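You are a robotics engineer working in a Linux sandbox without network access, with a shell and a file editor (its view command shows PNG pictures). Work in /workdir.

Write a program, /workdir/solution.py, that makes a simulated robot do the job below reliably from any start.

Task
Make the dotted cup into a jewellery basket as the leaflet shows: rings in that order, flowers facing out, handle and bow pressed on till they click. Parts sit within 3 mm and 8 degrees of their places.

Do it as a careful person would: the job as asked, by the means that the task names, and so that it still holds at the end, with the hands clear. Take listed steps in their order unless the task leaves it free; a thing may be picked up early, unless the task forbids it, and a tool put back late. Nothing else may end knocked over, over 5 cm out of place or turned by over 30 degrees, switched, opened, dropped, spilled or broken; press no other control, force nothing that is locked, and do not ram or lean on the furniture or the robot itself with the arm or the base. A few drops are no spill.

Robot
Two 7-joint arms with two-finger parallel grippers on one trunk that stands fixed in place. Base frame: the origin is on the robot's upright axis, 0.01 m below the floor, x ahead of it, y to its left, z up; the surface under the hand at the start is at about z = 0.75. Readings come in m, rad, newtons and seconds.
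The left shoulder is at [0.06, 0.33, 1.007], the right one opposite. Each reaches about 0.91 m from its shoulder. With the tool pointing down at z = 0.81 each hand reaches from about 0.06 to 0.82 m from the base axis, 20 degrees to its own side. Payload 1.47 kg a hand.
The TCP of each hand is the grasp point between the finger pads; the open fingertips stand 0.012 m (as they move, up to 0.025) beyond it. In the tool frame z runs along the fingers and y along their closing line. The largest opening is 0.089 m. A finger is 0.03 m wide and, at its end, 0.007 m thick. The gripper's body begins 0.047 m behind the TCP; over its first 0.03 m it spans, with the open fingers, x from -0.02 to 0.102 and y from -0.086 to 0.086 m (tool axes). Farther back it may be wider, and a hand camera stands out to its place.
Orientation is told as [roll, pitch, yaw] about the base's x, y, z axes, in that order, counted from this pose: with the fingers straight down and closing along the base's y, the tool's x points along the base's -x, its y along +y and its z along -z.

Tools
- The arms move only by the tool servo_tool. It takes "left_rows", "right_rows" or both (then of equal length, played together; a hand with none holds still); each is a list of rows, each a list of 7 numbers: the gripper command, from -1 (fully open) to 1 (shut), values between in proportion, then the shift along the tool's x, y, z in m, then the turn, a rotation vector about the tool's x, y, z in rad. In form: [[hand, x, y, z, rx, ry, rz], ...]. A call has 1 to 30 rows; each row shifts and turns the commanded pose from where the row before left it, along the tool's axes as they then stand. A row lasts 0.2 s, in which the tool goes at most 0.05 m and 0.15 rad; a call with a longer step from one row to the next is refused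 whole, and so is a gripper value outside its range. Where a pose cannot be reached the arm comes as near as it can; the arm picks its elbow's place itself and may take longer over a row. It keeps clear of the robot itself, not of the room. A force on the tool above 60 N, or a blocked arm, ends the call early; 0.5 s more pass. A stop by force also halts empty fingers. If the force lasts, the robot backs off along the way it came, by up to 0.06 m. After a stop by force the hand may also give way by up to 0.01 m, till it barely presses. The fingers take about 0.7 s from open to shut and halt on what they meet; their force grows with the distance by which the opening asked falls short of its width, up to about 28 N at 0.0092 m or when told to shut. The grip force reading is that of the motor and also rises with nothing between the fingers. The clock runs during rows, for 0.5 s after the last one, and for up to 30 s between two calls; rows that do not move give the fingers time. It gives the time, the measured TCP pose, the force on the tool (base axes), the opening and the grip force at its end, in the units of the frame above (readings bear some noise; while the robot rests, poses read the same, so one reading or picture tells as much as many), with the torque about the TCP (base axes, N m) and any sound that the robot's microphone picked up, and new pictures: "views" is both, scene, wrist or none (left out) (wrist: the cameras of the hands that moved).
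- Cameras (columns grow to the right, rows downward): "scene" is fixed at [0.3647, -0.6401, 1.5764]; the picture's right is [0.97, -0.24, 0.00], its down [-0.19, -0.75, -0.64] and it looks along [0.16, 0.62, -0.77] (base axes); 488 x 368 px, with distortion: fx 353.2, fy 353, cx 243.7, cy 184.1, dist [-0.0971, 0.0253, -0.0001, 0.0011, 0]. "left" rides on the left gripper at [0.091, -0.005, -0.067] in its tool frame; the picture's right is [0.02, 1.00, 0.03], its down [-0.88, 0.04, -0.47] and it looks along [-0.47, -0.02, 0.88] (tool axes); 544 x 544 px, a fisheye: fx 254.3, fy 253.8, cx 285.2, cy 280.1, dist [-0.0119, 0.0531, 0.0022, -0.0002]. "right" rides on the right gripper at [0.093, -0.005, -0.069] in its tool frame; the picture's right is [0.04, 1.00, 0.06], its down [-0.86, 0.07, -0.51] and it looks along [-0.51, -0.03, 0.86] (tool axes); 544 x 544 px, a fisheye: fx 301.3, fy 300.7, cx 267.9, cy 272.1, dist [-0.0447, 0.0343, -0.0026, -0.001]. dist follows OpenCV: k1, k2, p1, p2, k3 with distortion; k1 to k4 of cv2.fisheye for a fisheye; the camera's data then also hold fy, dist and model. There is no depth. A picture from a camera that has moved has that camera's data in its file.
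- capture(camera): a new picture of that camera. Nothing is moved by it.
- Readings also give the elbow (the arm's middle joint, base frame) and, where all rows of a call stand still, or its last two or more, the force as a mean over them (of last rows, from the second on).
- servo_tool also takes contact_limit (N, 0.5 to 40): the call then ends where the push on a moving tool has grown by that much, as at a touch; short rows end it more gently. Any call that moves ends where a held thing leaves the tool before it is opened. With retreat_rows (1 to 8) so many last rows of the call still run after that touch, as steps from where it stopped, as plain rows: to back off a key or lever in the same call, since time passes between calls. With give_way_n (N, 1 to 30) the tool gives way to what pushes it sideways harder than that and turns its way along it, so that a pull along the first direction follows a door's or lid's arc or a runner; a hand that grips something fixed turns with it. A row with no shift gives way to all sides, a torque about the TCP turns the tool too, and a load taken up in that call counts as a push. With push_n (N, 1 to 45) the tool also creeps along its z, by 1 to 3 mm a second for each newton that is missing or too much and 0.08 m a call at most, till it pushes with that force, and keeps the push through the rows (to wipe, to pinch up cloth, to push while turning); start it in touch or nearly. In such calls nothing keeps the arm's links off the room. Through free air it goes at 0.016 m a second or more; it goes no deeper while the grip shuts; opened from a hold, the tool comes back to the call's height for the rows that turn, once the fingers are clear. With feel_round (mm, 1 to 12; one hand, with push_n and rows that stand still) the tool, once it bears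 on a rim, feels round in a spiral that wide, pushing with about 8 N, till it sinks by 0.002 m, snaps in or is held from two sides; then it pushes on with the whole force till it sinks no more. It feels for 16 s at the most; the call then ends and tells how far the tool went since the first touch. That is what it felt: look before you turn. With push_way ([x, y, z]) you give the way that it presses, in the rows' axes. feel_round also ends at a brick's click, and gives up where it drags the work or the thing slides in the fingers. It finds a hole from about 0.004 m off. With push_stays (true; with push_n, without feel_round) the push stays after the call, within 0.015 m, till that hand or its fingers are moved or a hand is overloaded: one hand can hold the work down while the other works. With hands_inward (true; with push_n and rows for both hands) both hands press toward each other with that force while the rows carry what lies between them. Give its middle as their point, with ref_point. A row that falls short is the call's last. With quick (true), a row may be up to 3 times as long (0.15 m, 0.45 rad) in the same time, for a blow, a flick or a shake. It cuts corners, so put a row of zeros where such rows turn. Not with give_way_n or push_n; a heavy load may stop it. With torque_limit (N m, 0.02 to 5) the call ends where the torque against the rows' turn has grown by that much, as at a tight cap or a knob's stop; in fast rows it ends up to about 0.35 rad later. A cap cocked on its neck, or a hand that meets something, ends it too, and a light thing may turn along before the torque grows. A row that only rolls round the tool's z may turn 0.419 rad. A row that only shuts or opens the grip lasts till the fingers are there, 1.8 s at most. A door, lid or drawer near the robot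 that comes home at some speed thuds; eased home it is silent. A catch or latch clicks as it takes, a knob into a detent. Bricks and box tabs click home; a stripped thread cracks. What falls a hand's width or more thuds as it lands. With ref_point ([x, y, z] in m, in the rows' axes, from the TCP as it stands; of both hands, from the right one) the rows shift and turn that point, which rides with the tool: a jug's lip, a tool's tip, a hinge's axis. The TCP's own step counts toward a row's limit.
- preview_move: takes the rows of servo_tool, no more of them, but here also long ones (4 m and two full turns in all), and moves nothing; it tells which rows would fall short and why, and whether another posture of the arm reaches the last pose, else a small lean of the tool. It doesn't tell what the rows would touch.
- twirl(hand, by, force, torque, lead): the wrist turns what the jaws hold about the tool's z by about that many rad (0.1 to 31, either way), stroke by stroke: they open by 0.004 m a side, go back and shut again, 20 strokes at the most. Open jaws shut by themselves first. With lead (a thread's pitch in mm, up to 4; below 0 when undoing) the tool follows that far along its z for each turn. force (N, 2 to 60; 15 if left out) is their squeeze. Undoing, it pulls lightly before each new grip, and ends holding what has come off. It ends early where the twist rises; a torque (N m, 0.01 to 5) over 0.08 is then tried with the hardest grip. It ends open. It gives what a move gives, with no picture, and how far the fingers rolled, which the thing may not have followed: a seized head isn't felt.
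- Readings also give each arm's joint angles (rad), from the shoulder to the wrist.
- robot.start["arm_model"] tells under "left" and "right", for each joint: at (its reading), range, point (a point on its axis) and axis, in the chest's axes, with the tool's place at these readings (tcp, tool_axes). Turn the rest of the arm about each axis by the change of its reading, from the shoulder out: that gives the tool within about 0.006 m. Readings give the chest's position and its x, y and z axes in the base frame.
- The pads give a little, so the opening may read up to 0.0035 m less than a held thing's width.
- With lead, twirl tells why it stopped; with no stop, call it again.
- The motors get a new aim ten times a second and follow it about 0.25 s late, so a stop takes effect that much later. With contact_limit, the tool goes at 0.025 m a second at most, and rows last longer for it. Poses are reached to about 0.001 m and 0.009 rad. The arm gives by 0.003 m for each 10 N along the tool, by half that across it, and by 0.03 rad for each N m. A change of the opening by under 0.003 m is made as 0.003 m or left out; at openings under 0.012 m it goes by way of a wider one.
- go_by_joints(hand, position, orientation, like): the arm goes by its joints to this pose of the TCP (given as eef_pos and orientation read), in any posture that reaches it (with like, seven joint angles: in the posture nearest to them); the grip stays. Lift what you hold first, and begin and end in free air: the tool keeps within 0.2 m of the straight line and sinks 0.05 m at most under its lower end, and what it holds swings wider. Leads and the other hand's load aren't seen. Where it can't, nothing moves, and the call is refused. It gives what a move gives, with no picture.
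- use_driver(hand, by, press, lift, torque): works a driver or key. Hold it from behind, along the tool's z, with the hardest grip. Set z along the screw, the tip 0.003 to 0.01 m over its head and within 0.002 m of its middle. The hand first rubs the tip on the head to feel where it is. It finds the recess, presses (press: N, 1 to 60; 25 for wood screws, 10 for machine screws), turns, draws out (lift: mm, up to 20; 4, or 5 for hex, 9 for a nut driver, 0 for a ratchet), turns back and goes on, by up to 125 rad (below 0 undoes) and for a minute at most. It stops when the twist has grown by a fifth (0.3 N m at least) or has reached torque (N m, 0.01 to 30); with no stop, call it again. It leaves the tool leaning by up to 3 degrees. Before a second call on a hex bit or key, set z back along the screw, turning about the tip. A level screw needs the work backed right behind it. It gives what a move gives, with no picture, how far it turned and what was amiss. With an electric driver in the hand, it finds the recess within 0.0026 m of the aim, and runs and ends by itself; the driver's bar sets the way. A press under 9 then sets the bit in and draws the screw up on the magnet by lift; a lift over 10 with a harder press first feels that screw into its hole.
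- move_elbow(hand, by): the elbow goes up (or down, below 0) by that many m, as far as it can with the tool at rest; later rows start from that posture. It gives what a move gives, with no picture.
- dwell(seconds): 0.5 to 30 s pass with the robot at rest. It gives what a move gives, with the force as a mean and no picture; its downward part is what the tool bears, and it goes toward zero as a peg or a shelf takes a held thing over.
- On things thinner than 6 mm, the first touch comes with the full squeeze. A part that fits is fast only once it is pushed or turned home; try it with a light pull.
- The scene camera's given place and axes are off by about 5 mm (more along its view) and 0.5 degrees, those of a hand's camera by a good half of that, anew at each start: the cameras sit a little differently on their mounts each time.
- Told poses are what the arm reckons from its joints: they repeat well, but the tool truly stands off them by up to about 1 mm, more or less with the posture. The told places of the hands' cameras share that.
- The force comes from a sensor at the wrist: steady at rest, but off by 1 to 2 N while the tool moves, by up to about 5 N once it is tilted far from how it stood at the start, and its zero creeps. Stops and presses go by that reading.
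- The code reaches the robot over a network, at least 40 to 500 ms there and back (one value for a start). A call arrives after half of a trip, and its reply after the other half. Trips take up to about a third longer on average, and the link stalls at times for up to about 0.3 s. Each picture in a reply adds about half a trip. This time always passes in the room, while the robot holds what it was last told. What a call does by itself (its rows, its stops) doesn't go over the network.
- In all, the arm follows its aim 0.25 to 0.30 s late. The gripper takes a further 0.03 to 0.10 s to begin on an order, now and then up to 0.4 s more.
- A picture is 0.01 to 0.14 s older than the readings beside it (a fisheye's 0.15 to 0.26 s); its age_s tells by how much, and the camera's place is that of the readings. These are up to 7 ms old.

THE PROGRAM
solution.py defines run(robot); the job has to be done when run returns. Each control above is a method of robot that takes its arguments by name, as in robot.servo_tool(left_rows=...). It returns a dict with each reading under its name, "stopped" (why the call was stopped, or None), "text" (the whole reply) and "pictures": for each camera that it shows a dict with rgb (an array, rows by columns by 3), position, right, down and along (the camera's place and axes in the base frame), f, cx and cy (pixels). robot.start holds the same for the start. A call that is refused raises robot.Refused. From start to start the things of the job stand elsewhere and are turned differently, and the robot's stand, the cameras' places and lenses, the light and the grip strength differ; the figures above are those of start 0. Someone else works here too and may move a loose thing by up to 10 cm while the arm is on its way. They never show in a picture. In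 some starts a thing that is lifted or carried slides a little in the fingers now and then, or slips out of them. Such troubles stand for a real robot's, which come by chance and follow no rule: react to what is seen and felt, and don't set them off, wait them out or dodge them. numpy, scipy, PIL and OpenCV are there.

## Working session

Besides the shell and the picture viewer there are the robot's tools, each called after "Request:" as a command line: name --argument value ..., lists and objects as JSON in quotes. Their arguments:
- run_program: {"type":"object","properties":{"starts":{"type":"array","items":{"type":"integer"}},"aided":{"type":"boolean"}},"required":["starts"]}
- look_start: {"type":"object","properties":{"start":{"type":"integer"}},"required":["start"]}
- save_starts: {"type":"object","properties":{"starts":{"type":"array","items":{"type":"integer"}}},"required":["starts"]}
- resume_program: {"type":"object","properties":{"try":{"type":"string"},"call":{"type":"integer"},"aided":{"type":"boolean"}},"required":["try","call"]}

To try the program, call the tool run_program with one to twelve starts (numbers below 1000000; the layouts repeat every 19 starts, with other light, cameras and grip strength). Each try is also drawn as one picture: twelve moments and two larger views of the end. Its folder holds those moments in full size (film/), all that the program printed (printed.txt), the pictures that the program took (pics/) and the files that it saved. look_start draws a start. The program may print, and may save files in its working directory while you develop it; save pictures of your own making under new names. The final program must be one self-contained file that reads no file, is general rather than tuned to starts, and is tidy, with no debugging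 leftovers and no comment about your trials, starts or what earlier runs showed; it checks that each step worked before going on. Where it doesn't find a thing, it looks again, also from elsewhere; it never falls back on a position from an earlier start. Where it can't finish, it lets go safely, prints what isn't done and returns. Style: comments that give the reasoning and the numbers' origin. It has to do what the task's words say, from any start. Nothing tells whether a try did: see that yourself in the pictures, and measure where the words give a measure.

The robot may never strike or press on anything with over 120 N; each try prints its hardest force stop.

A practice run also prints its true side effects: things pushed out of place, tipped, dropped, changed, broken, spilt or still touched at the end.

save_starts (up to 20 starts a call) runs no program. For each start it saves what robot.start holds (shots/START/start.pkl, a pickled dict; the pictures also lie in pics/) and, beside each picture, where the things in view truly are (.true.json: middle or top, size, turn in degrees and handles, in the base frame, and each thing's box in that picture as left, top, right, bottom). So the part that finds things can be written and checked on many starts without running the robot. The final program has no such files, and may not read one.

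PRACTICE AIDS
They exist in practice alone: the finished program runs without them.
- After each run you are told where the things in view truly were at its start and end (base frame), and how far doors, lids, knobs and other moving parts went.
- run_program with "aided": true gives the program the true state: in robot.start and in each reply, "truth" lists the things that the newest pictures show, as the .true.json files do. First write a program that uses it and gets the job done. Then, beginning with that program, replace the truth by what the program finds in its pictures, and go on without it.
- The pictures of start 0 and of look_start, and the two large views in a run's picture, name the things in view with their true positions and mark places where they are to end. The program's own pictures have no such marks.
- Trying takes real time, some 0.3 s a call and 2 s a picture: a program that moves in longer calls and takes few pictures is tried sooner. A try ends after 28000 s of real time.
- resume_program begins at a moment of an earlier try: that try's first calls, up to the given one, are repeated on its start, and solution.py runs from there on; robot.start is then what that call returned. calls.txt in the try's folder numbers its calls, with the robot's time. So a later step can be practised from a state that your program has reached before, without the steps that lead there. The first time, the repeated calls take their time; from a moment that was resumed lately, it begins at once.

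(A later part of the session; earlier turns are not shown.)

View /workdir/tmp/a.png

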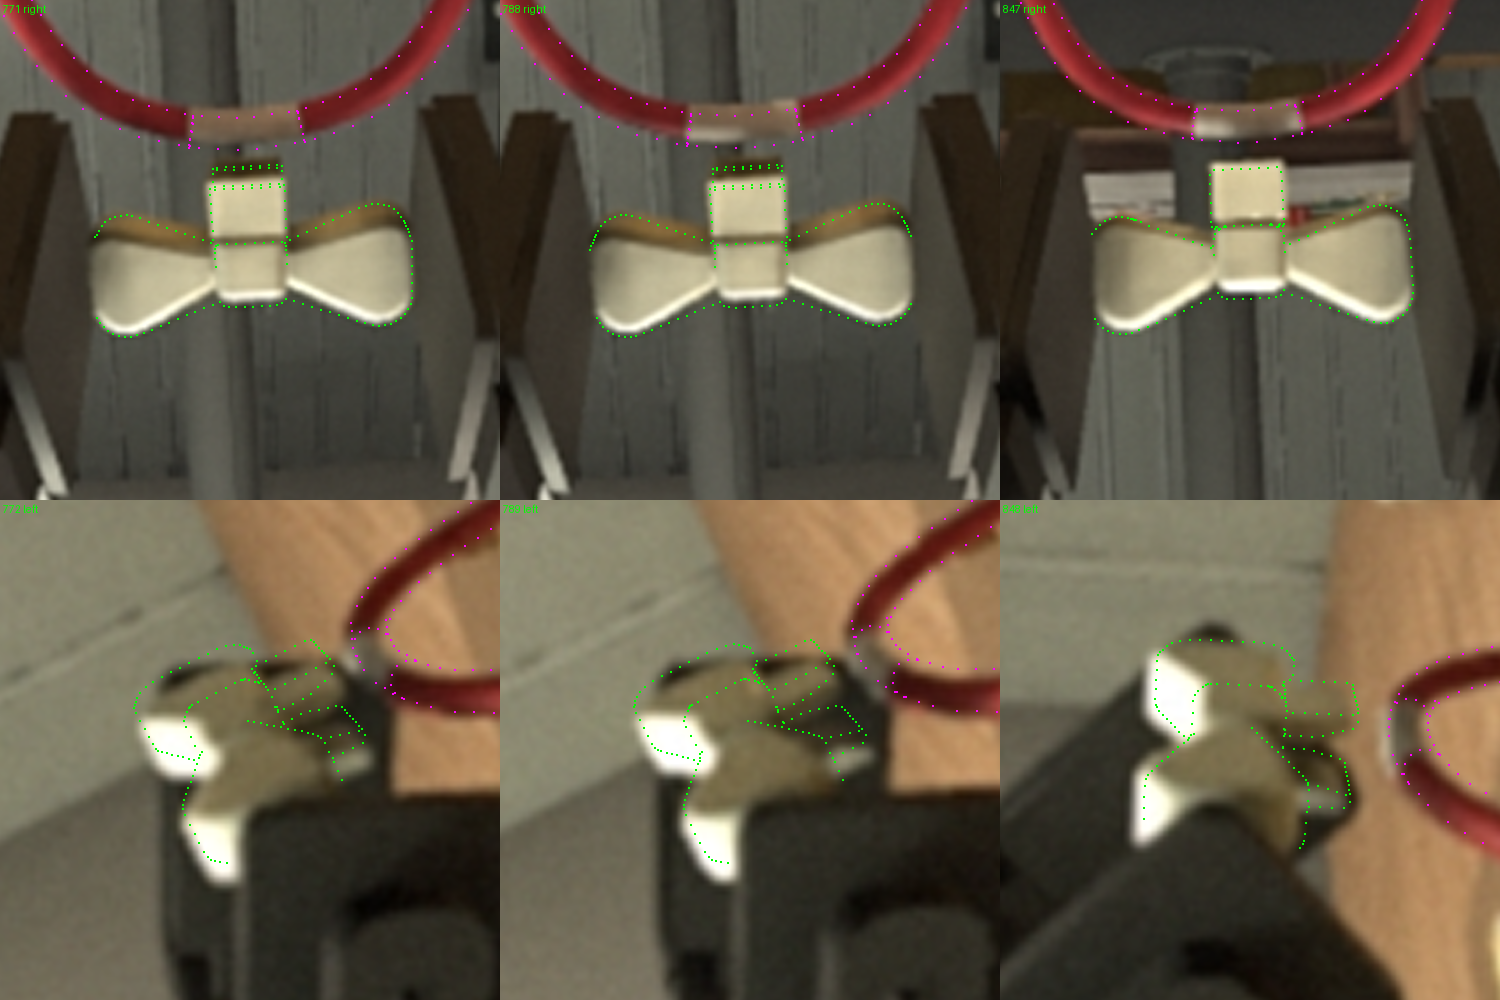

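```bash
cd /workdir && wc -l src/*.py && cat dev/final.sh && cat src/70_handling.py
```

```text
    15 src/00_head.py
   229 src/10_geometry.py
   165 src/20_models.py
   204 src/30_vision.py
   210 src/40_finding.py
   400 src/50_arm.py
   303 src/60_bench.py
   241 src/70_handling.py
   495 src/80_job.py
  2262 total
#!/bin/bash
cd /workdir; cat src/[0-9]*.py | grep -v -E "^\s*(NOTE|TAG)\(|^    old = body.at\(body.pose\)$" > solution.py; python3 -m py_compile solution.py && wc -l solution.py
python3 -m pyflakes solution.py 2>/dev/null; awk 'length>120{print FILENAME": "FNR": "length}' solution.py


# ---------------------------------------------------------------- taking hold and letting go

def rim_pinch(angle):
    """Flat fingers on the curved wall stand 5 mm apart; the wall leans out by 5.4 degrees."""
    spoke = turn(Z * angle * DEG)
    return carry(spoke, (36, 0, CUP_HEIGHT - 6)), carry(spoke @ turn(Y * 5.4 * DEG), X), 4.9, 8


# Where each thing may be pinched, the best way first: the point between the pads, the closing line,
# the width there, and how far the fingertips should reach past the point (mm).
PINCHES = {CUP: [rim_pinch(side * (90 + off)) for off in (0, 20, -20, 40, -40) for side in (-1, 1)],
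           POST: [((0, 0, 34), Y, 2 * POST_RADIUS, 7)],
           **dict.fromkeys(RINGS, [((0, 0, RING_HEIGHT / 2), Y, 2 * RING_RADIUS, 1.8)]),
           **dict.fromkeys(PEGS, [((0, 0, 27.5), X, 7.7, 4)]),
           HANDLE: [((0, 0, 86.5), Y, 2 * ROD_RADIUS, 10), ((0, -1.7, 49), X, 76.5, 4)]
           + [((x, -1.7, 49), X, 2 * ROD_RADIUS, 4) for x in (-35.9, 35.9)],
           BOW: [((0, 0, 14.5), X, 45.8, 5), ((0, 0, 15), Y, 10.4, 5)]}
# These will do only to shift a part that lies awkwardly.
ROUGH_PINCHES = {POST: [((0, 0, DISC_HEIGHT / 2), Y, 2 * DISC_RADIUS, 9)],
                 **dict.fromkeys(PEGS, [((0, 0, 16), Z, PEG_LENGTH, 5), ((0, 0, 19), X, 7.7, 3),
                                        ((0, 0, 6), X, 8.1, 3), ((0, 5.2, 14.2), X, 22.2, 5)]),
                 BOW: [((0, 0, 10.9), Z, 22, 4), ((-18.4, 0, 14.5), Z, 17, 4), ((18.4, 0, 14.5), Z, 17, 4)]}
# Which way is down, in a part's own axes, when it is put down to be taken anew: resting, or about
# to tip over into such a rest.
GOOD_RESTS = {POST: [-Z], HANDLE: [Y], BOW: [Y], **dict.fromkeys(RINGS, [-Z]), **dict.fromkeys(PEGS, [Y])}
TUMBLES = {**dict.fromkeys((POST, *RINGS), [X - 2 * Z]), BOW: [Z + Y],
           **dict.fromkeys(PEGS, [Y - 2.7 * Z, Y + 2.7 * Z, Y + X, Y - X, Y + 4 * Z, Z])}
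HOVER = 0.04  # the hand comes and goes straight, from this high
EXACT, ROUGH, ANYHOW = range(3)  # how well a grip has to hold
Grip = collections.namedtuple('Grip', 'cost grasp width manner')
Plan = collections.namedtuple('Plan', 'arm grip start gape goal')


def above(pose, by):
    return shift(Z * by) @ pose


def level_with(arm, tool):
    """This pose, but at the height at which the arm's tool is."""
    return above(tool, arm.aim[2, 3] - tool[2, 3])


def descent(tool, height):
    return [above(tool, by) for by in np.linspace(height, 0, 7)]


def spun(pose, step=15):
    return [pose @ turn(Z * angle * DEG) for angle in range(0, 360, step)]


def pinches(body, manner):
    """Anyhow means right across the part, in any direction: it twists in the fingers, but comes along."""
    if manner != ANYHOW:
        return PINCHES[body.name] + ROUGH_PINCHES.get(body.name, []) * (manner == ROUGH)
    middle, closings = body.shape.middle / MM, circle(1, 0, count=16)[:8] @ body.pose[:3, :3]
    return [(middle + closing * (span.max() + span.min()) / 2, closing, np.ptp(span), 2)
            for closing, span in zip(closings, closings @ (body.shape.corners / MM - middle).T)]


def grips(body, goal, manner):
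    """All ways to pinch the body as it lies: deep in the fingers and with the hand upright first."""
    down, offers = -body.pose[2, :3], []
    for rank, (point, closing, width, depth) in enumerate(pinches(body, manner)):
        if abs(closing @ down) > 0.35:
            continue
        width *= MM * body.size
        tilts, sides = (0, 12, -12, 24, -24, 35, -35, 45, -45, 55, -55), (1, -1)[is_round(body):]
        for tilt, side in itertools.product(tilts, sides):
            x = np.cross(side * closing, down)
            pinch = frame(np.cross(x, side * closing), x, np.multiply(point, MM * body.size))
            pinch = pinch @ turn(Y * tilt * DEG)
            leans = np.arccos(np.clip([pinch[:3, 2] @ down, -(goal @ pinch)[2, 2]], -1, 1))
            if leans.max() < (66 if manner == EXACT else 72) * DEG:
                offers += [Grip(0.1 * rank + leans @ leans + 0.4 * less + (aside / 12) ** 2,
                                pinch @ shift([aside * MM, 0, (depth - less) * MM - fingertip(width)]), width, manner)
                           for less in range(4) for aside in (0, 4, -4, 7, -7, 9, -9, 11, -11)]
    return sorted(offers, key=COST)


def stance(arm, grip, poses, things, gapes, hover=HOVER, rooms=(2.5 * MM, MM)):
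    """The handiest of the poses at which the arm can have the body in this grip and open its fingers.

    Gives that pose and the first of the gapes (how much wider than the body) that has room, or None.
    """
    offers = []
    for pose in poses:
        tool = pose @ grip.grasp
        postures = arm.postures(above(tool, hover), 0.18 if min(rooms) > 0 else 0.12, 1)
        if postures:
            shut = arm.hand_room(tool, things, grip.width, False)
            offers += [(arm.strain(joints), pose, descent(tool, hover), joints, shut) for joints in postures]
    offers.sort(key=COST)
    for gape, room in itertools.product(gapes, rooms[-1:] if len(poses) < 3 else rooms):
        for _, pose, way, joints, shut in offers:
            if (shut > room
                    and all(arm.hand_room(stop, things, grip.width + gape, False) > room for stop in way[::-1])
                    and arm.arm_room(joints, things) > 5 * min(rooms) and arm.follows(joints, way)):
                return pose, gape
    return None


def is_round(body):
    return bool(RESTS[body.name][0][1] == 0 and body.pose[2, 2] > 0.9)


def closes_freely(arm, body, grip):
    """Whether the fingers meet nothing of the body but the pinch, even if they are a little off."""
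    tools = [body.pose @ grip.grasp @ shift([aside * MM, 0, MM]) for aside in (-1, 1)]
    return all(clearance(arm.hand(tool, grip.width + 2 * MM), body) > 0.2 * MM for tool in tools)


def plan(bench, body, goals, hover=HOVER, manner=EXACT, suits=None):
    """An arm and a grip with which the body gets from where it lies to one of the goals, or None.

    suits(arm, grip, goal) may rule goals out. After a grasp has failed, one that is unlike it is
    preferred, and the fingers open less.
    """
    def doubts(grip):
        return sum(np.linalg.norm((grip.grasp - grasp)[:3, 2:] * (0.03, 1)) < 4.5 * MM for grasp in fumbles)

    fumbles = bench.fumbles[body.name]
    gapes = (10 * MM, 6 * MM, 3.5 * MM)[len(fumbles) % 3:]
    starts, things = spun(body.pose) if is_round(body) else [body.pose], bench.standing(body.name)
    arms = [arm for arm in bench.arms if np.linalg.norm((body.middle - arm.shoulder)[:2]) < 0.9]
    offers = [(grip.cost + doubts(grip) + 3 * np.linalg.norm(body.middle - arm.shoulder), grip, arm)
              for grip in grips(body, goals[0], manner) for arm in arms]
    for _, grip, arm in sorted(offers, key=COST):
        if arm.hand(body.pose @ grip.grasp, grip.width).bottom > bench.table and closes_freely(arm, body, grip):
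            start = stance(arm, grip, starts, things, gapes)
            ends = [goal for goal in goals if start and (not suits or suits(arm, grip, goal))]
            end = stance(arm, grip, ends, things, (4 * MM,), hover)
            if end:
                return Plan(arm, grip, *start, end[0])
    return None


def take_hold(body, way):
    """The hand looks twice more on its way down: someone may have moved the body."""
    arm, grip, bench = way.arm, way.grip, way.arm.bench
    body.pose = way.start
    arm.narrow(grip.width + way.gape)
    arm.go(above(body.pose @ grip.grasp, HOVER), descent(body.pose @ grip.grasp, HOVER))
    for height, step in ((0.014, 4 * MM), (0, MM)):
        view, others, play = arm.view(), bench.around(body), leeway((1.5 * MM, 1.5 * MM, 0.3 * MM), (0, 0, DEG))
        hidden = len(view.outline(body, others)[0]) < 0.3 * len(view.outline(body)[0])
        if not hidden and weigh([view], body, play, others, (6, 4, 3, 2, 1, 1)) < 0.3:
            raise Setback(f'the {body.name} is not where it was')
        NOTE('take', body.name, body.match, hidden, (body.pose - way.start)[:3, 3] / MM)
        tool = body.pose @ grip.grasp
        arm.line(level_with(arm, tool))
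        if arm.line(above(tool, height), step, contact_limit=3) > 1.5 * MM:
            bench.fumbles[body.name].append(grip.grasp)
            raise Setback(f'the fingers met something on the way to the {body.name}')
    if body.name == HANDLE and body.pose[2, 2] < 0.5:  # the pads reach a lying rod only with the tips on the ground
        arm.line(above(arm.aim, -2.5 * MM), 0.5 * MM, contact_limit=2)
    arm.jaws(0)
    if not (2 * MM if grip.manner == ANYHOW else grip.width - 3 * MM) < arm.opening < grip.width + 3 * MM:
        bench.fumbles[body.name].append(grip.grasp)
        arm.jaws(max(grip.width, arm.opening) + way.gape)
        raise Setback(f'the fingers did not close on the {body.name} as they should')
    bench.things.pop(body.name, None)
    arm.held = Body(bench.shape_of(body.name, ALOFT), body.pose, body.size, body.name)
    arm.grasp, arm.width = inverse(body.pose) @ arm.tool, arm.opening


def take(body, way):
    arm = way.arm
    take_hold(body, way)
    arm.line(above(arm.aim, 0.016), 4 * MM)  # slowly off its stud or out of its block
    if body.name != CUP:
        arm.rise(HOVER - 0.016)
    sight_load(arm, [arm.view()])


def sight_load(arm, views):
    """Finds how the body sits between the fingers now; it may have slid or turned on the pads.

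    Shading and the fingers' own edges can feign a turn. So a turn is believed only if two cameras
    see it and it matches clearly better.
    """
    body, = arm.load()
    pivot, others = arm.tool @ shift(Z * (fingertip(arm.opening) - 5 * MM)), arm.bench.around(body)
    turns = [body.at(pivot @ turn(Y * angle) @ inverse(pivot) @ body.pose)
             for angle in np.arange(-0.6, 0.6, 1.5 * MM / body.radius)]
    cases = ([body.at(body.pose)], 0, 0.04), (turns, (2 * DEG, 5 * DEG, 2 * DEG), 0.07)
    old = body.at(body.pose)
    weigh(views, body, leeway((2 * MM, 0.5 * MM, 2 * MM), 0, axes=pivot), others)
    for guesses, play, doubt in cases[:len(views)]:
        guess = seek(views, guesses, 7 * MM, np.linspace(-7, 7, 15) * MM,
                     leeway((2 * MM, 0.5 * MM, 2 * MM), play, axes=pivot), others, keep=4)
        body = guess if guess.match > body.match + doubt else body
    NOTE('load', body.name, body.match, (body.middle - old.middle) @ arm.tool[:3, :3] / MM, apart(body.pose, old.pose)[1] / DEG)
    arm.grasp = inverse(body.pose) @ arm.tool
    return body


def bring(arm, pose, hover):
    """Carries the body to above this pose, high enough to clear the basket even if that is moved."""
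    bench = arm.bench
    top = max([body.outward(body.shape.corners)[:, 2].max() for body in bench.standing()
               if body.name in (CUP, *bench.seated)], default=bench.table)
    lift = top + 0.012 - arm.load()[0].bottom
    if lift > 2 * MM and arm.follows(arm.joints, descent(arm.tool, lift)[::-1]):
        arm.rise(lift)
    arm.go(above(pose @ arm.grasp, hover), descent(pose @ arm.grasp, hover))


def glide(arm, pose):
    """Carries the body straight and slowly to above this pose at its present height, if that is free."""
    goal = level_with(arm, pose @ arm.grasp)
    arm.other.park()
    return arm.free_line(goal) and not arm.line(goal)


def let_go(arm):
    """Opens the fingers as far as there is room and draws the hand straight up."""
    body, = arm.load()
    things, arm.held = arm.bench.standing(body.name), None
    gapes = [gape for gape in (10 * MM, 7 * MM) if all(
        arm.hand_room(stop, things, arm.opening + gape) > 2 * MM for stop in descent(arm.tool, HOVER))]
    arm.jaws(arm.opening + max(gapes, default=4 * MM))
    arm.line(above(arm.aim, 0.016), 4 * MM)
    arm.rise(HOVER)
    return body


def set_down(arm, pose):
    """Puts the body on the table, by touch. The cup goes low and slowly: a fall would tip it over."""
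    if not (arm.held.name == CUP and glide(arm, pose)):
        bring(arm, pose, HOVER)
    sight_load(arm, [arm.view()])
    tool = pose @ arm.grasp
    arm.line(above(tool, max(arm.aim[2, 3] - tool[2, 3], 0.01)))
    if arm.line(above(tool, 5 * MM), 4 * MM, contact_limit=3) < 5 * MM:
        arm.line(above(tool, -14 * MM), 0.7 * MM, contact_limit=2)
    body = let_go(arm)
    if body.name == CUP:
        body.pose = frame(Z, body.pose[:3, 0], arm.bench.under(body))
    body.shape, body.match, arm.bench.things[body.name] = arm.bench.shape_of(body.name), 1, body
```

```bash
cd /workdir && cat src/80_job.py
```

```text
# ---------------------------------------------------------------- the job

WORK_SPOT = np.array([0.4, 0.0])  # both hands reach it from all sides


def free_spot(bench, name, wish, room):
    """The place near the wished one that has about this much bare table around it."""
    spots = np.mgrid[0.3:0.6:0.01, -0.4:0.4:0.02, :1].reshape(3, -1).T + Z * bench.table
    gaps = np.min([body.distance(spots + Z * 2 * MM) + (0.04 if body.name in BOARDS else 0)
                   for body in bench.standing(name, *bench.seated)], 0)
    return spots[np.argmin(np.linalg.norm(spots[:, :2] - wish, axis=1) + 3 * np.maximum(room - gaps, 0))]


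def side_spot(arm, name):
    """Where this arm puts a part down for a while."""
    return free_spot(arm.bench, name, (0.43, 0.22 * arm.side), 0.12)


def fetch_cup(bench):
    """Stands the cup before the robot with room around it, its sockets to the left and right."""
    bench.inspect(CUP)
    spot = shift(free_spot(bench, CUP, WORK_SPOT, 0.13))
    if apart(bench.cup.pose, spot)[0] > 0.03:
        way = first(plan(bench, bench.cup, [spot @ turn(Z * (yaw - 90) * DEG)]) for yaw in (0, 20, -20, 45, -45))
        if not way:
            raise Setback('no hand can move the cup')
        take(bench.cup, way)
        set_down(way.arm, way.goal)
    bench.gauge()


def entry(bench, name):
    """From the part's place to where it is just clear of the basket and starts its way in."""
    if name == POST:
        way = (0, 7, CUP_HEIGHT)  # off the middle, for its disc is as wide as the gap between the sockets
    elif name in RINGS:
        way = Z * (CUP_FLOOR + POST_HEIGHT + 4 - bench.cup.inward(release(bench, name)[:3, 3])[2] / MM)
    elif name in PEGS:
        return release(bench, name)[:3, 2] * (PEG_SLOT + 3) * MM * bench.size
    else:
        way = Z * (SOCKET_DEPTH + 3 if name == HANDLE else CLIP_DEPTH + ROD_RADIUS + 4)
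    return bench.cup.pose[:3, :3] @ way * MM * bench.size


def release(bench, name):
    """The pose at which the fingers let the part go."""
    pose = bench.place_of(name).pose
    if name in RINGS:  # the fingers don't fit any deeper into the cup, so the first two drop a little
        return above(pose, max(bench.cup.outward(Z * 19 * MM)[2] - pose[2, 3], 1.5 * MM))
    if name in PEGS:   # in line with the wall, and just short of bearing on the rim, which would jolt the cup
        top = shift(Z * PEG_SLOT * MM * bench.size)
        return above(pose @ top @ turn(X * 2 * DEG) @ inverse(top), 0.5 * MM)
    return above(pose, MM * (name == POST))


def goals_of(bench, name):
    return spun(release(bench, name), 360 if name in PEGS else 180 if name in (HANDLE, BOW) else 15)


def hover_of(bench, name):
    return entry(bench, name)[2] + 0.015


def pushing_ways(arm, name, other_hand, other_joints, margin):
    """Straight ways in for the shut fingertips, which lie across the handle, to 6 mm above the part.

    To make room for a hand that holds the part, this one leans and presses with its tips' corner,
    which is rounded by 4.5 mm. margin is the share of the usual room between the arms that is asked.
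    """
    part, others = arm.bench.place_of(name), arm.other.forward(other_joints)[1]
    top = part.outward(Z * (KNOT_HEIGHT if name == BOW else HANDLE_HEIGHT + ROD_RADIUS) * MM)
    for lean, side in itertools.product((0, 18, -18, 28, -28, 38, -38), (1, -1)):
        corner = np.array([12.2 * MM * np.sign(lean), 0, fingertip(0) - 4.5 * MM])
        tool = frame(-Z, side * part.pose[:3, 1], top + Z * 4.5 * MM) @ turn(-Y * lean * DEG) @ shift(-corner)
        hand = arm.hand(tool, 0)
        links = [link_gap(hand, arm.forward(q)[1], other_hand, others) for q in arm.postures(tool, 0.18, 1)]
        if max(links, default=0) > margin * 0.02 and clearance(hand, other_hand) > margin * 5 * MM:
            yield [above(tool, 6 * MM) @ shift(-Z * back) for back in np.linspace(0.03, 0, 5)]


def lets_push(arm, grip, pose, margin=1):
    """Whether the other hand can press on the bow while this one holds it so."""
    hand = arm.hand(pose @ grip.grasp, grip.width)
    return all(first(pushing_ways(arm.other, BOW, hand, q, margin)) for q in arm.postures(hand.pose, 0.06, 1))


def plan_direct(bench, part):
    """A plan to take the part as it lies and put it in its place."""
    name = part.name
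    return plan(bench, part, goals_of(bench, name), hover_of(bench, name), EXACT, name == BOW and lets_push)


def plan_detour(bench, body):
    """A plan to put a part that lies awkwardly down again, nearer and turned so that it can be taken right.

    If it lies on the wrong face, the fingers have no room to lay it on the right one. It is then
    let go aslant, a few mm above the table, and tips over by itself. If it is hemmed in, it is
    first of all fetched out into the open.
    """
    name, lying = body.name, -body.pose[2, :3]
    spot = side_spot(bench.nearer_arm(body), name)

    def turned(down, height):
        return [laid(name, spot + Z * height, body.size, down, yaw).pose for yaw in range(0, 360, 30)]

    def tumble(part):
        return first(plan(bench, part, turned(down, 0.01), manner=ROUGH) for down in TUMBLES.get(name, []))

    def by_way_of(downs, onward):
        offers = []
        for down, yaw in itertools.product(downs, range(0, 360, 45)):
            staged = laid(name, spot, body.size, down, yaw)
            way = plan(bench, body, spun(staged.pose, 15 if is_round(staged) else 360), manner=ROUGH)
            then = way and onward(staged)
            if then:
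                offers.append((way.grip.cost + 2 * then.grip.cost, way))
        return first(way for _, way in sorted(offers, key=COST))

    return (by_way_of(GOOD_RESTS[name], lambda staged: plan_direct(bench, staged))
            or tumble(body) or by_way_of([lying], tumble)
            or plan(bench, body, turned(lying, 2 * MM), manner=ANYHOW))


def pick_up(bench, name):
    """Takes the part in a grip with which it can be put in its place; gives the arm."""
    for _ in range(4):
        bench.inspect(name)
        part = bench.things[name]
        direct = plan_direct(bench, part)
        way = direct or plan_detour(bench, part)
        if not way:
            if part.match < 0.7:  # a chance likeness among other things would be hemmed in like this
                bench.misses.append(part)
                part.match = 0
            break
        take(part, way)
        if direct:
            return way.arm
        set_down(way.arm, way.goal)
    raise Setback(f'no hand can take the {name} as it lies')


def watch(arm, pose, way_in):
    """Takes the other camera to where it sees the part's lower end, from across this camera's view."""
    tool, other = shift(way_in) @ pose @ arm.grasp, arm.other
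    part, = arm.load(tool)
    points = part.outward(part.shape.cloud[part.shape.cloud[:, 2] < 8 * MM][::4])
    spot, hand = Body(part.shape, part.pose, 0.01), arm.hand(tool)
    own, back = (heading(place - spot.middle) for place in ((tool @ arm.bracket)[:3, 3], other.shoulder))

    def merit(side):
        seen = 1 - hand.hides(points, spot.middle + 0.17 * side, 3 * MM).mean()
        return seen * (0.6 + abs(np.sin(heading(side) - own))) + 0.4 * np.cos(heading(side) - back)

    # The post's top shows only from steeply above, the slot of the bow's clip only from the side.
    lean = 48 if part.name in RINGS else 84 if part.name == BOW else 62
    sides = [carry(turn(Z * (back + angle * DEG)) @ turn(Y * lean * DEG), Z) for angle in range(-120, 121, 20)]
    sides.sort(key=merit, reverse=True)
    way = [arm.hand(stop) for stop in descent(pose @ arm.grasp, way_in[2] + HOVER)[::2]]
    other.open_up()
    if not any(other.look_at(spot, sides + Z * higher, distances, way) for higher, distances in
               ((0, (0.15, 0.18, 0.22)), (-0.3, (0.17, 0.22, 0.28)), (0.4, (0.2, 0.26, 0.33)))):
        raise Setback(f'the {other.name} hand gets no view of the {part.name}')


def align(arm, spin):
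    """Holds the part at the start of its way in, as both hands' cameras see it and the basket."""
    bench, name = arm.bench, arm.held.name
    for _ in range(4):
        views = [arm.view(), arm.other.view()]
        bench.review(views)
        part = sight_load(arm, views)
        # Fitted together, part and basket share each picture's error, which then drops out.
        loose = {part: leeway(MM, 0), bench.cup: leeway((MM, MM, 0.5 * MM), (0, 0, DEG))}
        post = [bench.in_basket(POST, bench.seated[POST])] if name in RINGS else []
        fit(views, {**loose, **dict.fromkeys(post, leeway(MM, 0))}, bench.standing(CUP, POST), 0.5 * MM,
            reaches=(2, 1, 1))
        for body in post:
            bench.note_seated(body)
        arm.grasp = inverse(part.pose) @ arm.tool
        goal = shift(entry(bench, name)) @ release(bench, name) @ spin
        if is_round(part):
            goal = frame(goal[:3, 2], part.pose[:3, 0], goal[:3, 3])
        distance, angle = apart(arm.load(arm.aim)[0].pose, goal)
        NOTE('align', name, (goal - arm.load(arm.aim)[0].pose)[:3, 3] / MM, angle / DEG)
        if arm.line(goal @ arm.grasp, 3 * MM, contact_limit=3) > 2 * MM:
            raise Setback(f'the {name} met something above the basket')
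        if distance < 0.8 * MM and angle < 2 * DEG:
            break


def press(arm, most):
    """Pushes down step by step till it clicks, the force is at its most or the part slides; then eases off."""
    bench, start = arm.bench, arm.aim
    bench.settle()
    rest = arm.reading('force')[2]
    while not bench.clicked and arm.reading('force')[2] - rest < most and apart(start, arm.tool)[0] < 6 * MM:
        # A millimetre adds about 2 N. The loaded arm also bends aside, which would drag the cup.
        aside = (arm.tool - start)[:3, 3] * (1, 1, 0)
        if arm.line(shift(-Z * MM - 0.6 * aside) @ arm.aim, 0.7 * MM):
            break
    NOTE('press', bench.clicked, arm.reading('force')[2] - rest, (arm.tool - start)[:3, 3] / MM)
    arm.line(above(start, arm.tool[2, 3] - start[2, 3]), MM)


def push_home(arm, name):
    """Presses on the part's top with the empty hand, and takes that away again."""
    other = arm.other
    if not other.held:
        other.park()
    for margin in (1, 0.3):
        arm.narrow(0)
        before = arm.joints
        for way in pushing_ways(arm, name, other.hand(), other.joints, margin):
            if any(arm.follows(joints, way) and arm.travel(joints) for joints in arm.postures(way[0], bend=1)):
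                if not arm.line(way[-1], 3 * MM, contact_limit=3):
                    arm.line(above(way[-1], -8 * MM), MM, contact_limit=3)
                    press(arm, 50)
                arm.line(way[0], 4 * MM)
                if not arm.travel(before):
                    arm.park()
                return
        arm.park()


def insert(arm):
    """Runs the part down its way in, presses it home if it clicks, and lets it go."""
    bench, name, start = arm.bench, arm.held.name, arm.aim
    way_in = entry(bench, name)
    beyond = 3 * MM if name in (HANDLE, BOW) else 0  # these go on till they bear
    goal = shift(-way_in - unit(way_in) * beyond) @ start
    bench.clicked = False
    short = arm.line(goal, MM, contact_limit=2.5) - beyond
    NOTE('insert', name, short / MM, bench.clicked)
    if short < 4 * MM and name in (HANDLE, BOW):
        press(arm, 10)  # beyond that, a weak grip lets them slide
        if name == BOW and not bench.clicked:  # let go now, it would topple off the rod
            push_home(arm.other, BOW)
    if short >= 4 * MM or name == BOW and not bench.clicked:
        arm.line(start, 2 * MM)
        raise Setback(f'the {name} did not go home')
    let_go(arm)
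    bench.note_seated(bench.place_of(name))


def sits(bench, name, views):
    """Whether the views show the part at its place; a peg, anywhere along the rim."""
    bench.review(views)
    place = bench.in_basket(name, bench.seated[name]) if name in (POST, *PEGS) else bench.place_of(name)
    others = [body for body in bench.around(place) if body.name not in (CUP, *RINGS)]
    others.append(Body(SHAPES[CUP], bench.cup.pose, bench.size, CUP))
    guesses, play = [place], leeway(MM, 2 * DEG)
    if name in RINGS:  # one ring is easily taken for the next, so what counts is the height of the stack
        guesses = [Body(RING_TOP, above(place.pose, more * RING_HEIGHT * MM), bench.size, name) for more in (-1, 0, 1)]
        play = leeway((MM, MM, 0), 0)
    part = seek(views, guesses, 2 * MM, [0], play, others)
    NOTE('sits', name, part.match, (part.middle - place.middle) / MM)
    return part.match > 0.45 and np.linalg.norm(part.middle - place.middle) < (3.5 if name in RINGS else 2.5) * MM


def basket_views(bench):
    arm = min(bench.arms, key=lambda arm: np.linalg.norm(arm.tool[:3, 3] - bench.cup.middle))
    return arm.close_ups(bench.cup, (0, 10), (-60, 35), (60, 35))


def confirm(bench, name, views=None):
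    """Checks that the part is in its place, if in doubt by close-ups. If it isn't, it counts as lost."""
    if views and sits(bench, name, views) or sits(bench, name, basket_views(bench)):
        return True
    place = bench.place_of(name)
    del bench.seated[name]
    bench.things[name] = Body(SHAPES[name], place.pose, bench.size, name)
    bench.cup.shape = bench.shape_of(CUP)
    return False


def tip(arm, name, bearing, angle):
    """Tilts what the hand holds toward this bearing of its own, low over the table, so that the part slides off."""
    bench, spot = arm.bench, side_spot(arm, name)
    arm.other.park()
    for height, yaw in itertools.product((8 * MM, 0.03), (90, 60, 30, 0, -30, -60, -90, 120, -120)):
        poses = [shift(spot) @ turn(Z * yaw * arm.side * DEG) @ turn(Y * tilt * DEG) @ turn(-Z * bearing)
                 for tilt in np.linspace(0, angle, 9)]
        tools = [above(pose @ arm.grasp, height - arm.hand_room(pose @ arm.grasp, [])) for pose in poses]
        stops = ([above(tool, height) for tool in (arm.aim, level_with(arm, tools[0]))] + tools
                 + [above(tool, 0.03) for tool in tools[::-2]])
        if arm.free_line(*stops) and not any(arm.line(stop, 6 * MM) for stop in stops):
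            bench.things[name] = laid(name, spot, bench.size, -Z, 0)
            return True
    return False


def scoop_out(bench, name, bearing):
    """Stands the post aside with its rings. A part that lies on its disc comes along and is tipped off."""
    post, far_side = bench.in_basket(POST, bench.seated[POST]), bench.cup.pose[:3, 1]
    lying_at = post.outward(Z * DISC_HEIGHT * MM) + carry(turn(Z * bearing), X * 0.02)
    bench.heaps.append(laid(name, lying_at, bench.size, -Z, 0))  # for the fingers to keep clear of
    way = plan(bench, post, spun(post.pose))
    bench.heaps.pop()
    if not way:
        raise Setback(f'no hand can lift the {POST}')
    arm, pegged = way.arm, WHITE_PEG in bench.seated
    take_hold(post, way)
    # The part is turned out from under the sockets, and the disc passes off their narrowest gap.
    swing = np.clip(wrap(heading(far_side) - bearing), -2.7, 2.7)
    aside, clear = -far_side * (4 if pegged else 6), 78 if pegged else 60
    tool = shift(-post.middle) @ arm.aim
    for by, angle in ((Z, 0), (Z, swing), (aside + Z * 12, swing), (aside + Z * clear, swing), (Z * clear, 0)):
        arm.line(shift(bench.place_of(POST).middle + by * MM) @ turn(Z * angle) @ tool, 2 * MM)
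    del bench.seated[POST]
    arm.held.pose = frame(Z, post.pose[:3, 0], free_spot(bench, POST, (0.43, 0.36 * arm.side), 0.08))
    tip(arm, name, bearing - heading(post.pose[:3, 0]), 56)
    set_down(arm, arm.held.pose)


def pour_out(bench, name, bearing):
    """Tilts the cup toward this bearing till its wall slopes by 45 degrees, if a hand can."""
    tilted = turn(Y * 115 * DEG) @ turn(-Z * bearing)  # as far as a planned grip may lean
    goals = [pose @ tilted for pose in spun(shift(bench.under(bench.cup) + Z * 0.08), 30)]
    way = plan(bench, bench.cup, goals, manner=ROUGH)
    if not way:
        return False
    take(bench.cup, way)
    tipped = tip(way.arm, name, bearing, 130)
    set_down(way.arm, way.start)
    bench.inspect(CUP)
    return tipped


def turns_up(bench, name):
    """Whether the lost part is found on the table."""
    lost = bench.things[name]
    with contextlib.suppress(Setback):
        return bool(bench.inspect(name))
    bench.things[name] = lost
    return False


def trace(bench, name):
    """A lost part may have fallen into the cup: just into its place, or beside the post, where no finger fits."""
    over_cup = bench.from_cup(bench.things[name]) < 0.06
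    if over_cup and name != BOW:
        bench.note_seated(bench.place_of(name))
        bench.clicked = False
    if name not in (*RINGS, *PEGS) or over_cup and confirm(bench, name):
        return
    bearing = bench.stray()
    if bearing is not None or over_cup and not turns_up(bench, name):
        scoop_out(bench, name, bearing or 0)
        if not turns_up(bench, name):  # these bearings lead past the sockets
            any(pour_out(bench, name, angle * DEG) and turns_up(bench, name) for angle in (40, -40, 140, -140))
        for part in [POST] + [peg for peg in PEGS if peg in bench.seated]:
            put_on(bench, part)


def install(bench, name):
    """One go at putting a part in its place, from whatever state the last go has left."""
    if not bench.cup.match:
        bench.inspect(CUP)
    if name != POST and POST not in bench.seated:
        put_on(bench, POST)
    if name in bench.things and not bench.things[name].match:
        trace(bench, name)
    if name not in bench.seated or not confirm(bench, name):
        arm = next((arm for arm in bench.arms if arm.held), None) or pick_up(bench, name)
        # The part sits a little otherwise in the fingers than was planned, so less room will do now.
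        grip, hover = Grip(0, arm.grasp, arm.width, EXACT), hover_of(bench, name)
        goals = [goal for goal in goals_of(bench, name) if name != BOW or lets_push(arm, grip, goal, 0.65)]
        end = stance(arm, grip, goals, bench.standing(), (4 * MM,), hover, (2.5 * MM, MM, -0.5 * MM))
        if not end:
            set_down(arm, arm.held.pose)
            raise Setback(f'the {name} sits wrongly in the fingers')
        spin = inverse(release(bench, name)) @ end[0]
        bring(arm, end[0], hover)
        watch(arm, end[0], entry(bench, name))
        align(arm, spin)
        insert(arm)
        arm.open_up()
        if not confirm(bench, name, [arm.view(), arm.other.view()]):
            raise Setback(f'the {name} did not stay in its place')
    if name == HANDLE and not bench.clicked:
        push_home(min(bench.arms, key=lambda arm: np.linalg.norm(arm.tool[:3, 3] - bench.cup.middle)), HANDLE)
        if not bench.clicked:
            raise Setback('the handle did not click')


def offset(bench, name):
    """How far the post or a peg sits beside its place. A peg's twist counts too: 8 degrees as 2.5 mm."""
    part, goal = bench.in_basket(name, bench.seated[name]), bench.place_of(name)
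    off = goal.inward(part.middle) - goal.shape.middle
    twist = abs(rotvec(inverse(goal.pose) @ part.pose)[2]) / (8 * DEG) * 2.5 * MM
    return np.hypot(*off[:2]) if name == POST else max(abs(off[0]), twist)


def true_up(bench, name):
    """Sets the post or a peg right again if it has slid: lifts it a little and moves it."""
    # The rings have 2 mm of play on the post, which leaves it 1 mm. Each touch may jolt the
    # other parts, so at the end less is asked.
    limit = (2 if HANDLE in bench.seated else 1 if name == POST else 1.4) * MM
    for _ in range(2):
        if offset(bench, name) > limit:
            bench.review(basket_views(bench))
        part, goal = bench.in_basket(name, bench.seated[name]), bench.place_of(name)
        way = offset(bench, name) > limit and plan(bench, part, spun(part.pose, 15 if is_round(part) else 360))
        if not way:
            return
        move = shift(goal.middle - part.middle) if is_round(part) else goal.pose @ inverse(part.pose)
        take_hold(part, way)
        way.arm.line(above(level_with(way.arm, move @ way.arm.aim), 0.7 * MM), 0.7 * MM)
        let_go(way.arm)
    bench.review(basket_views(bench))


def draw_back(bench, empty):
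    """After a setback the hands go up and aside; if empty, what they hold goes back where it was."""
    bench.settle()
    for arm in sorted(bench.arms, key=lambda arm: bool(arm.held)):
        if arm.held and arm.held.name in bench.seated:
            let_go(arm)
        if not arm.held and arm.command == 1 and arm.opening > 2 * MM:
            arm.jaws(arm.opening + 6 * MM)  # fingers that lose a ring over the post close on the post
        if arm.hand_room(arm.tool, bench.standing()) < 0.015:
            arm.line(above(arm.aim, 0.05), 4 * MM, contact_limit=10)
        if arm.held and (empty or arm.held.name == CUP):
            set_down(arm, arm.held.pose)
        if not arm.held or not bench.cup.match:
            arm.park()


def persist(bench, step, *arguments, goes=8):
    """Gives a step several goes. A part in the hand is kept for one more go before it is taken anew."""
    for go in range(goes):
        try:
            if go:
                draw_back(bench, empty=go % 2 == 0)
            return step(bench, *arguments)
        except Setback as setback:
            print(f'Setback: {setback}.')
            NOTE('SETBACK', setback)
            last = setback
    raise last


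def put_on(bench, name):
    """Puts the part in its place, and sets right what has been jolted by that."""
    TAG(name)
    persist(bench, install, name)
    if name not in RINGS or all(ring in bench.seated for ring in RINGS):
        for loose in (POST, *PEGS):
            if loose in bench.seated:
                with contextlib.suppress(Setback):
                    persist(bench, true_up, loose, goes=3)


def make_basket(bench, to_do):
    """Takes the leaflet's steps in their order, and strikes each off the list when it is done."""
    persist(bench, Bench.survey)
    order = persist(bench, Bench.read_leaflet)
    persist(bench, fetch_cup)
    persist(bench, Bench.tell_rings_apart)
    for name in (POST, *order, *PEGS, HANDLE, BOW):
        put_on(bench, name)
        to_do.remove(name)
    views = persist(bench, basket_views)
    for name in PEGS:  # they only hang on the rim, and the cup has been pressed on since
        to_do.append(name)
        if not confirm(bench, name, views):
            put_on(bench, name)
        if offset(bench, name) < 2.5 * MM:
            to_do.remove(name)


def clear_hands(bench):
    """Puts back what a hand still holds, or else lowers it till it touches; then parks the arms."""
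    with contextlib.suppress(Setback):
        persist(bench, draw_back, True, goes=2)
    for arm in bench.arms:
        with contextlib.suppress(Setback):
            if arm.held:
                arm.line(above(arm.aim, bench.table - arm.load()[0].bottom), 2 * MM, contact_limit=2)
                let_go(arm)
            arm.park()


def run(robot):
    bench, to_do = Bench(robot), [POST, *RINGS, *PEGS, HANDLE, BOW]
    try:
        make_basket(bench, to_do)
    except Setback as setback:
        print(f'Cannot go on: {setback}.')
    finally:
        clear_hands(bench)
    print(f'Not in place: {", ".join(to_do)}.' if to_do else 'The basket is finished.')
```

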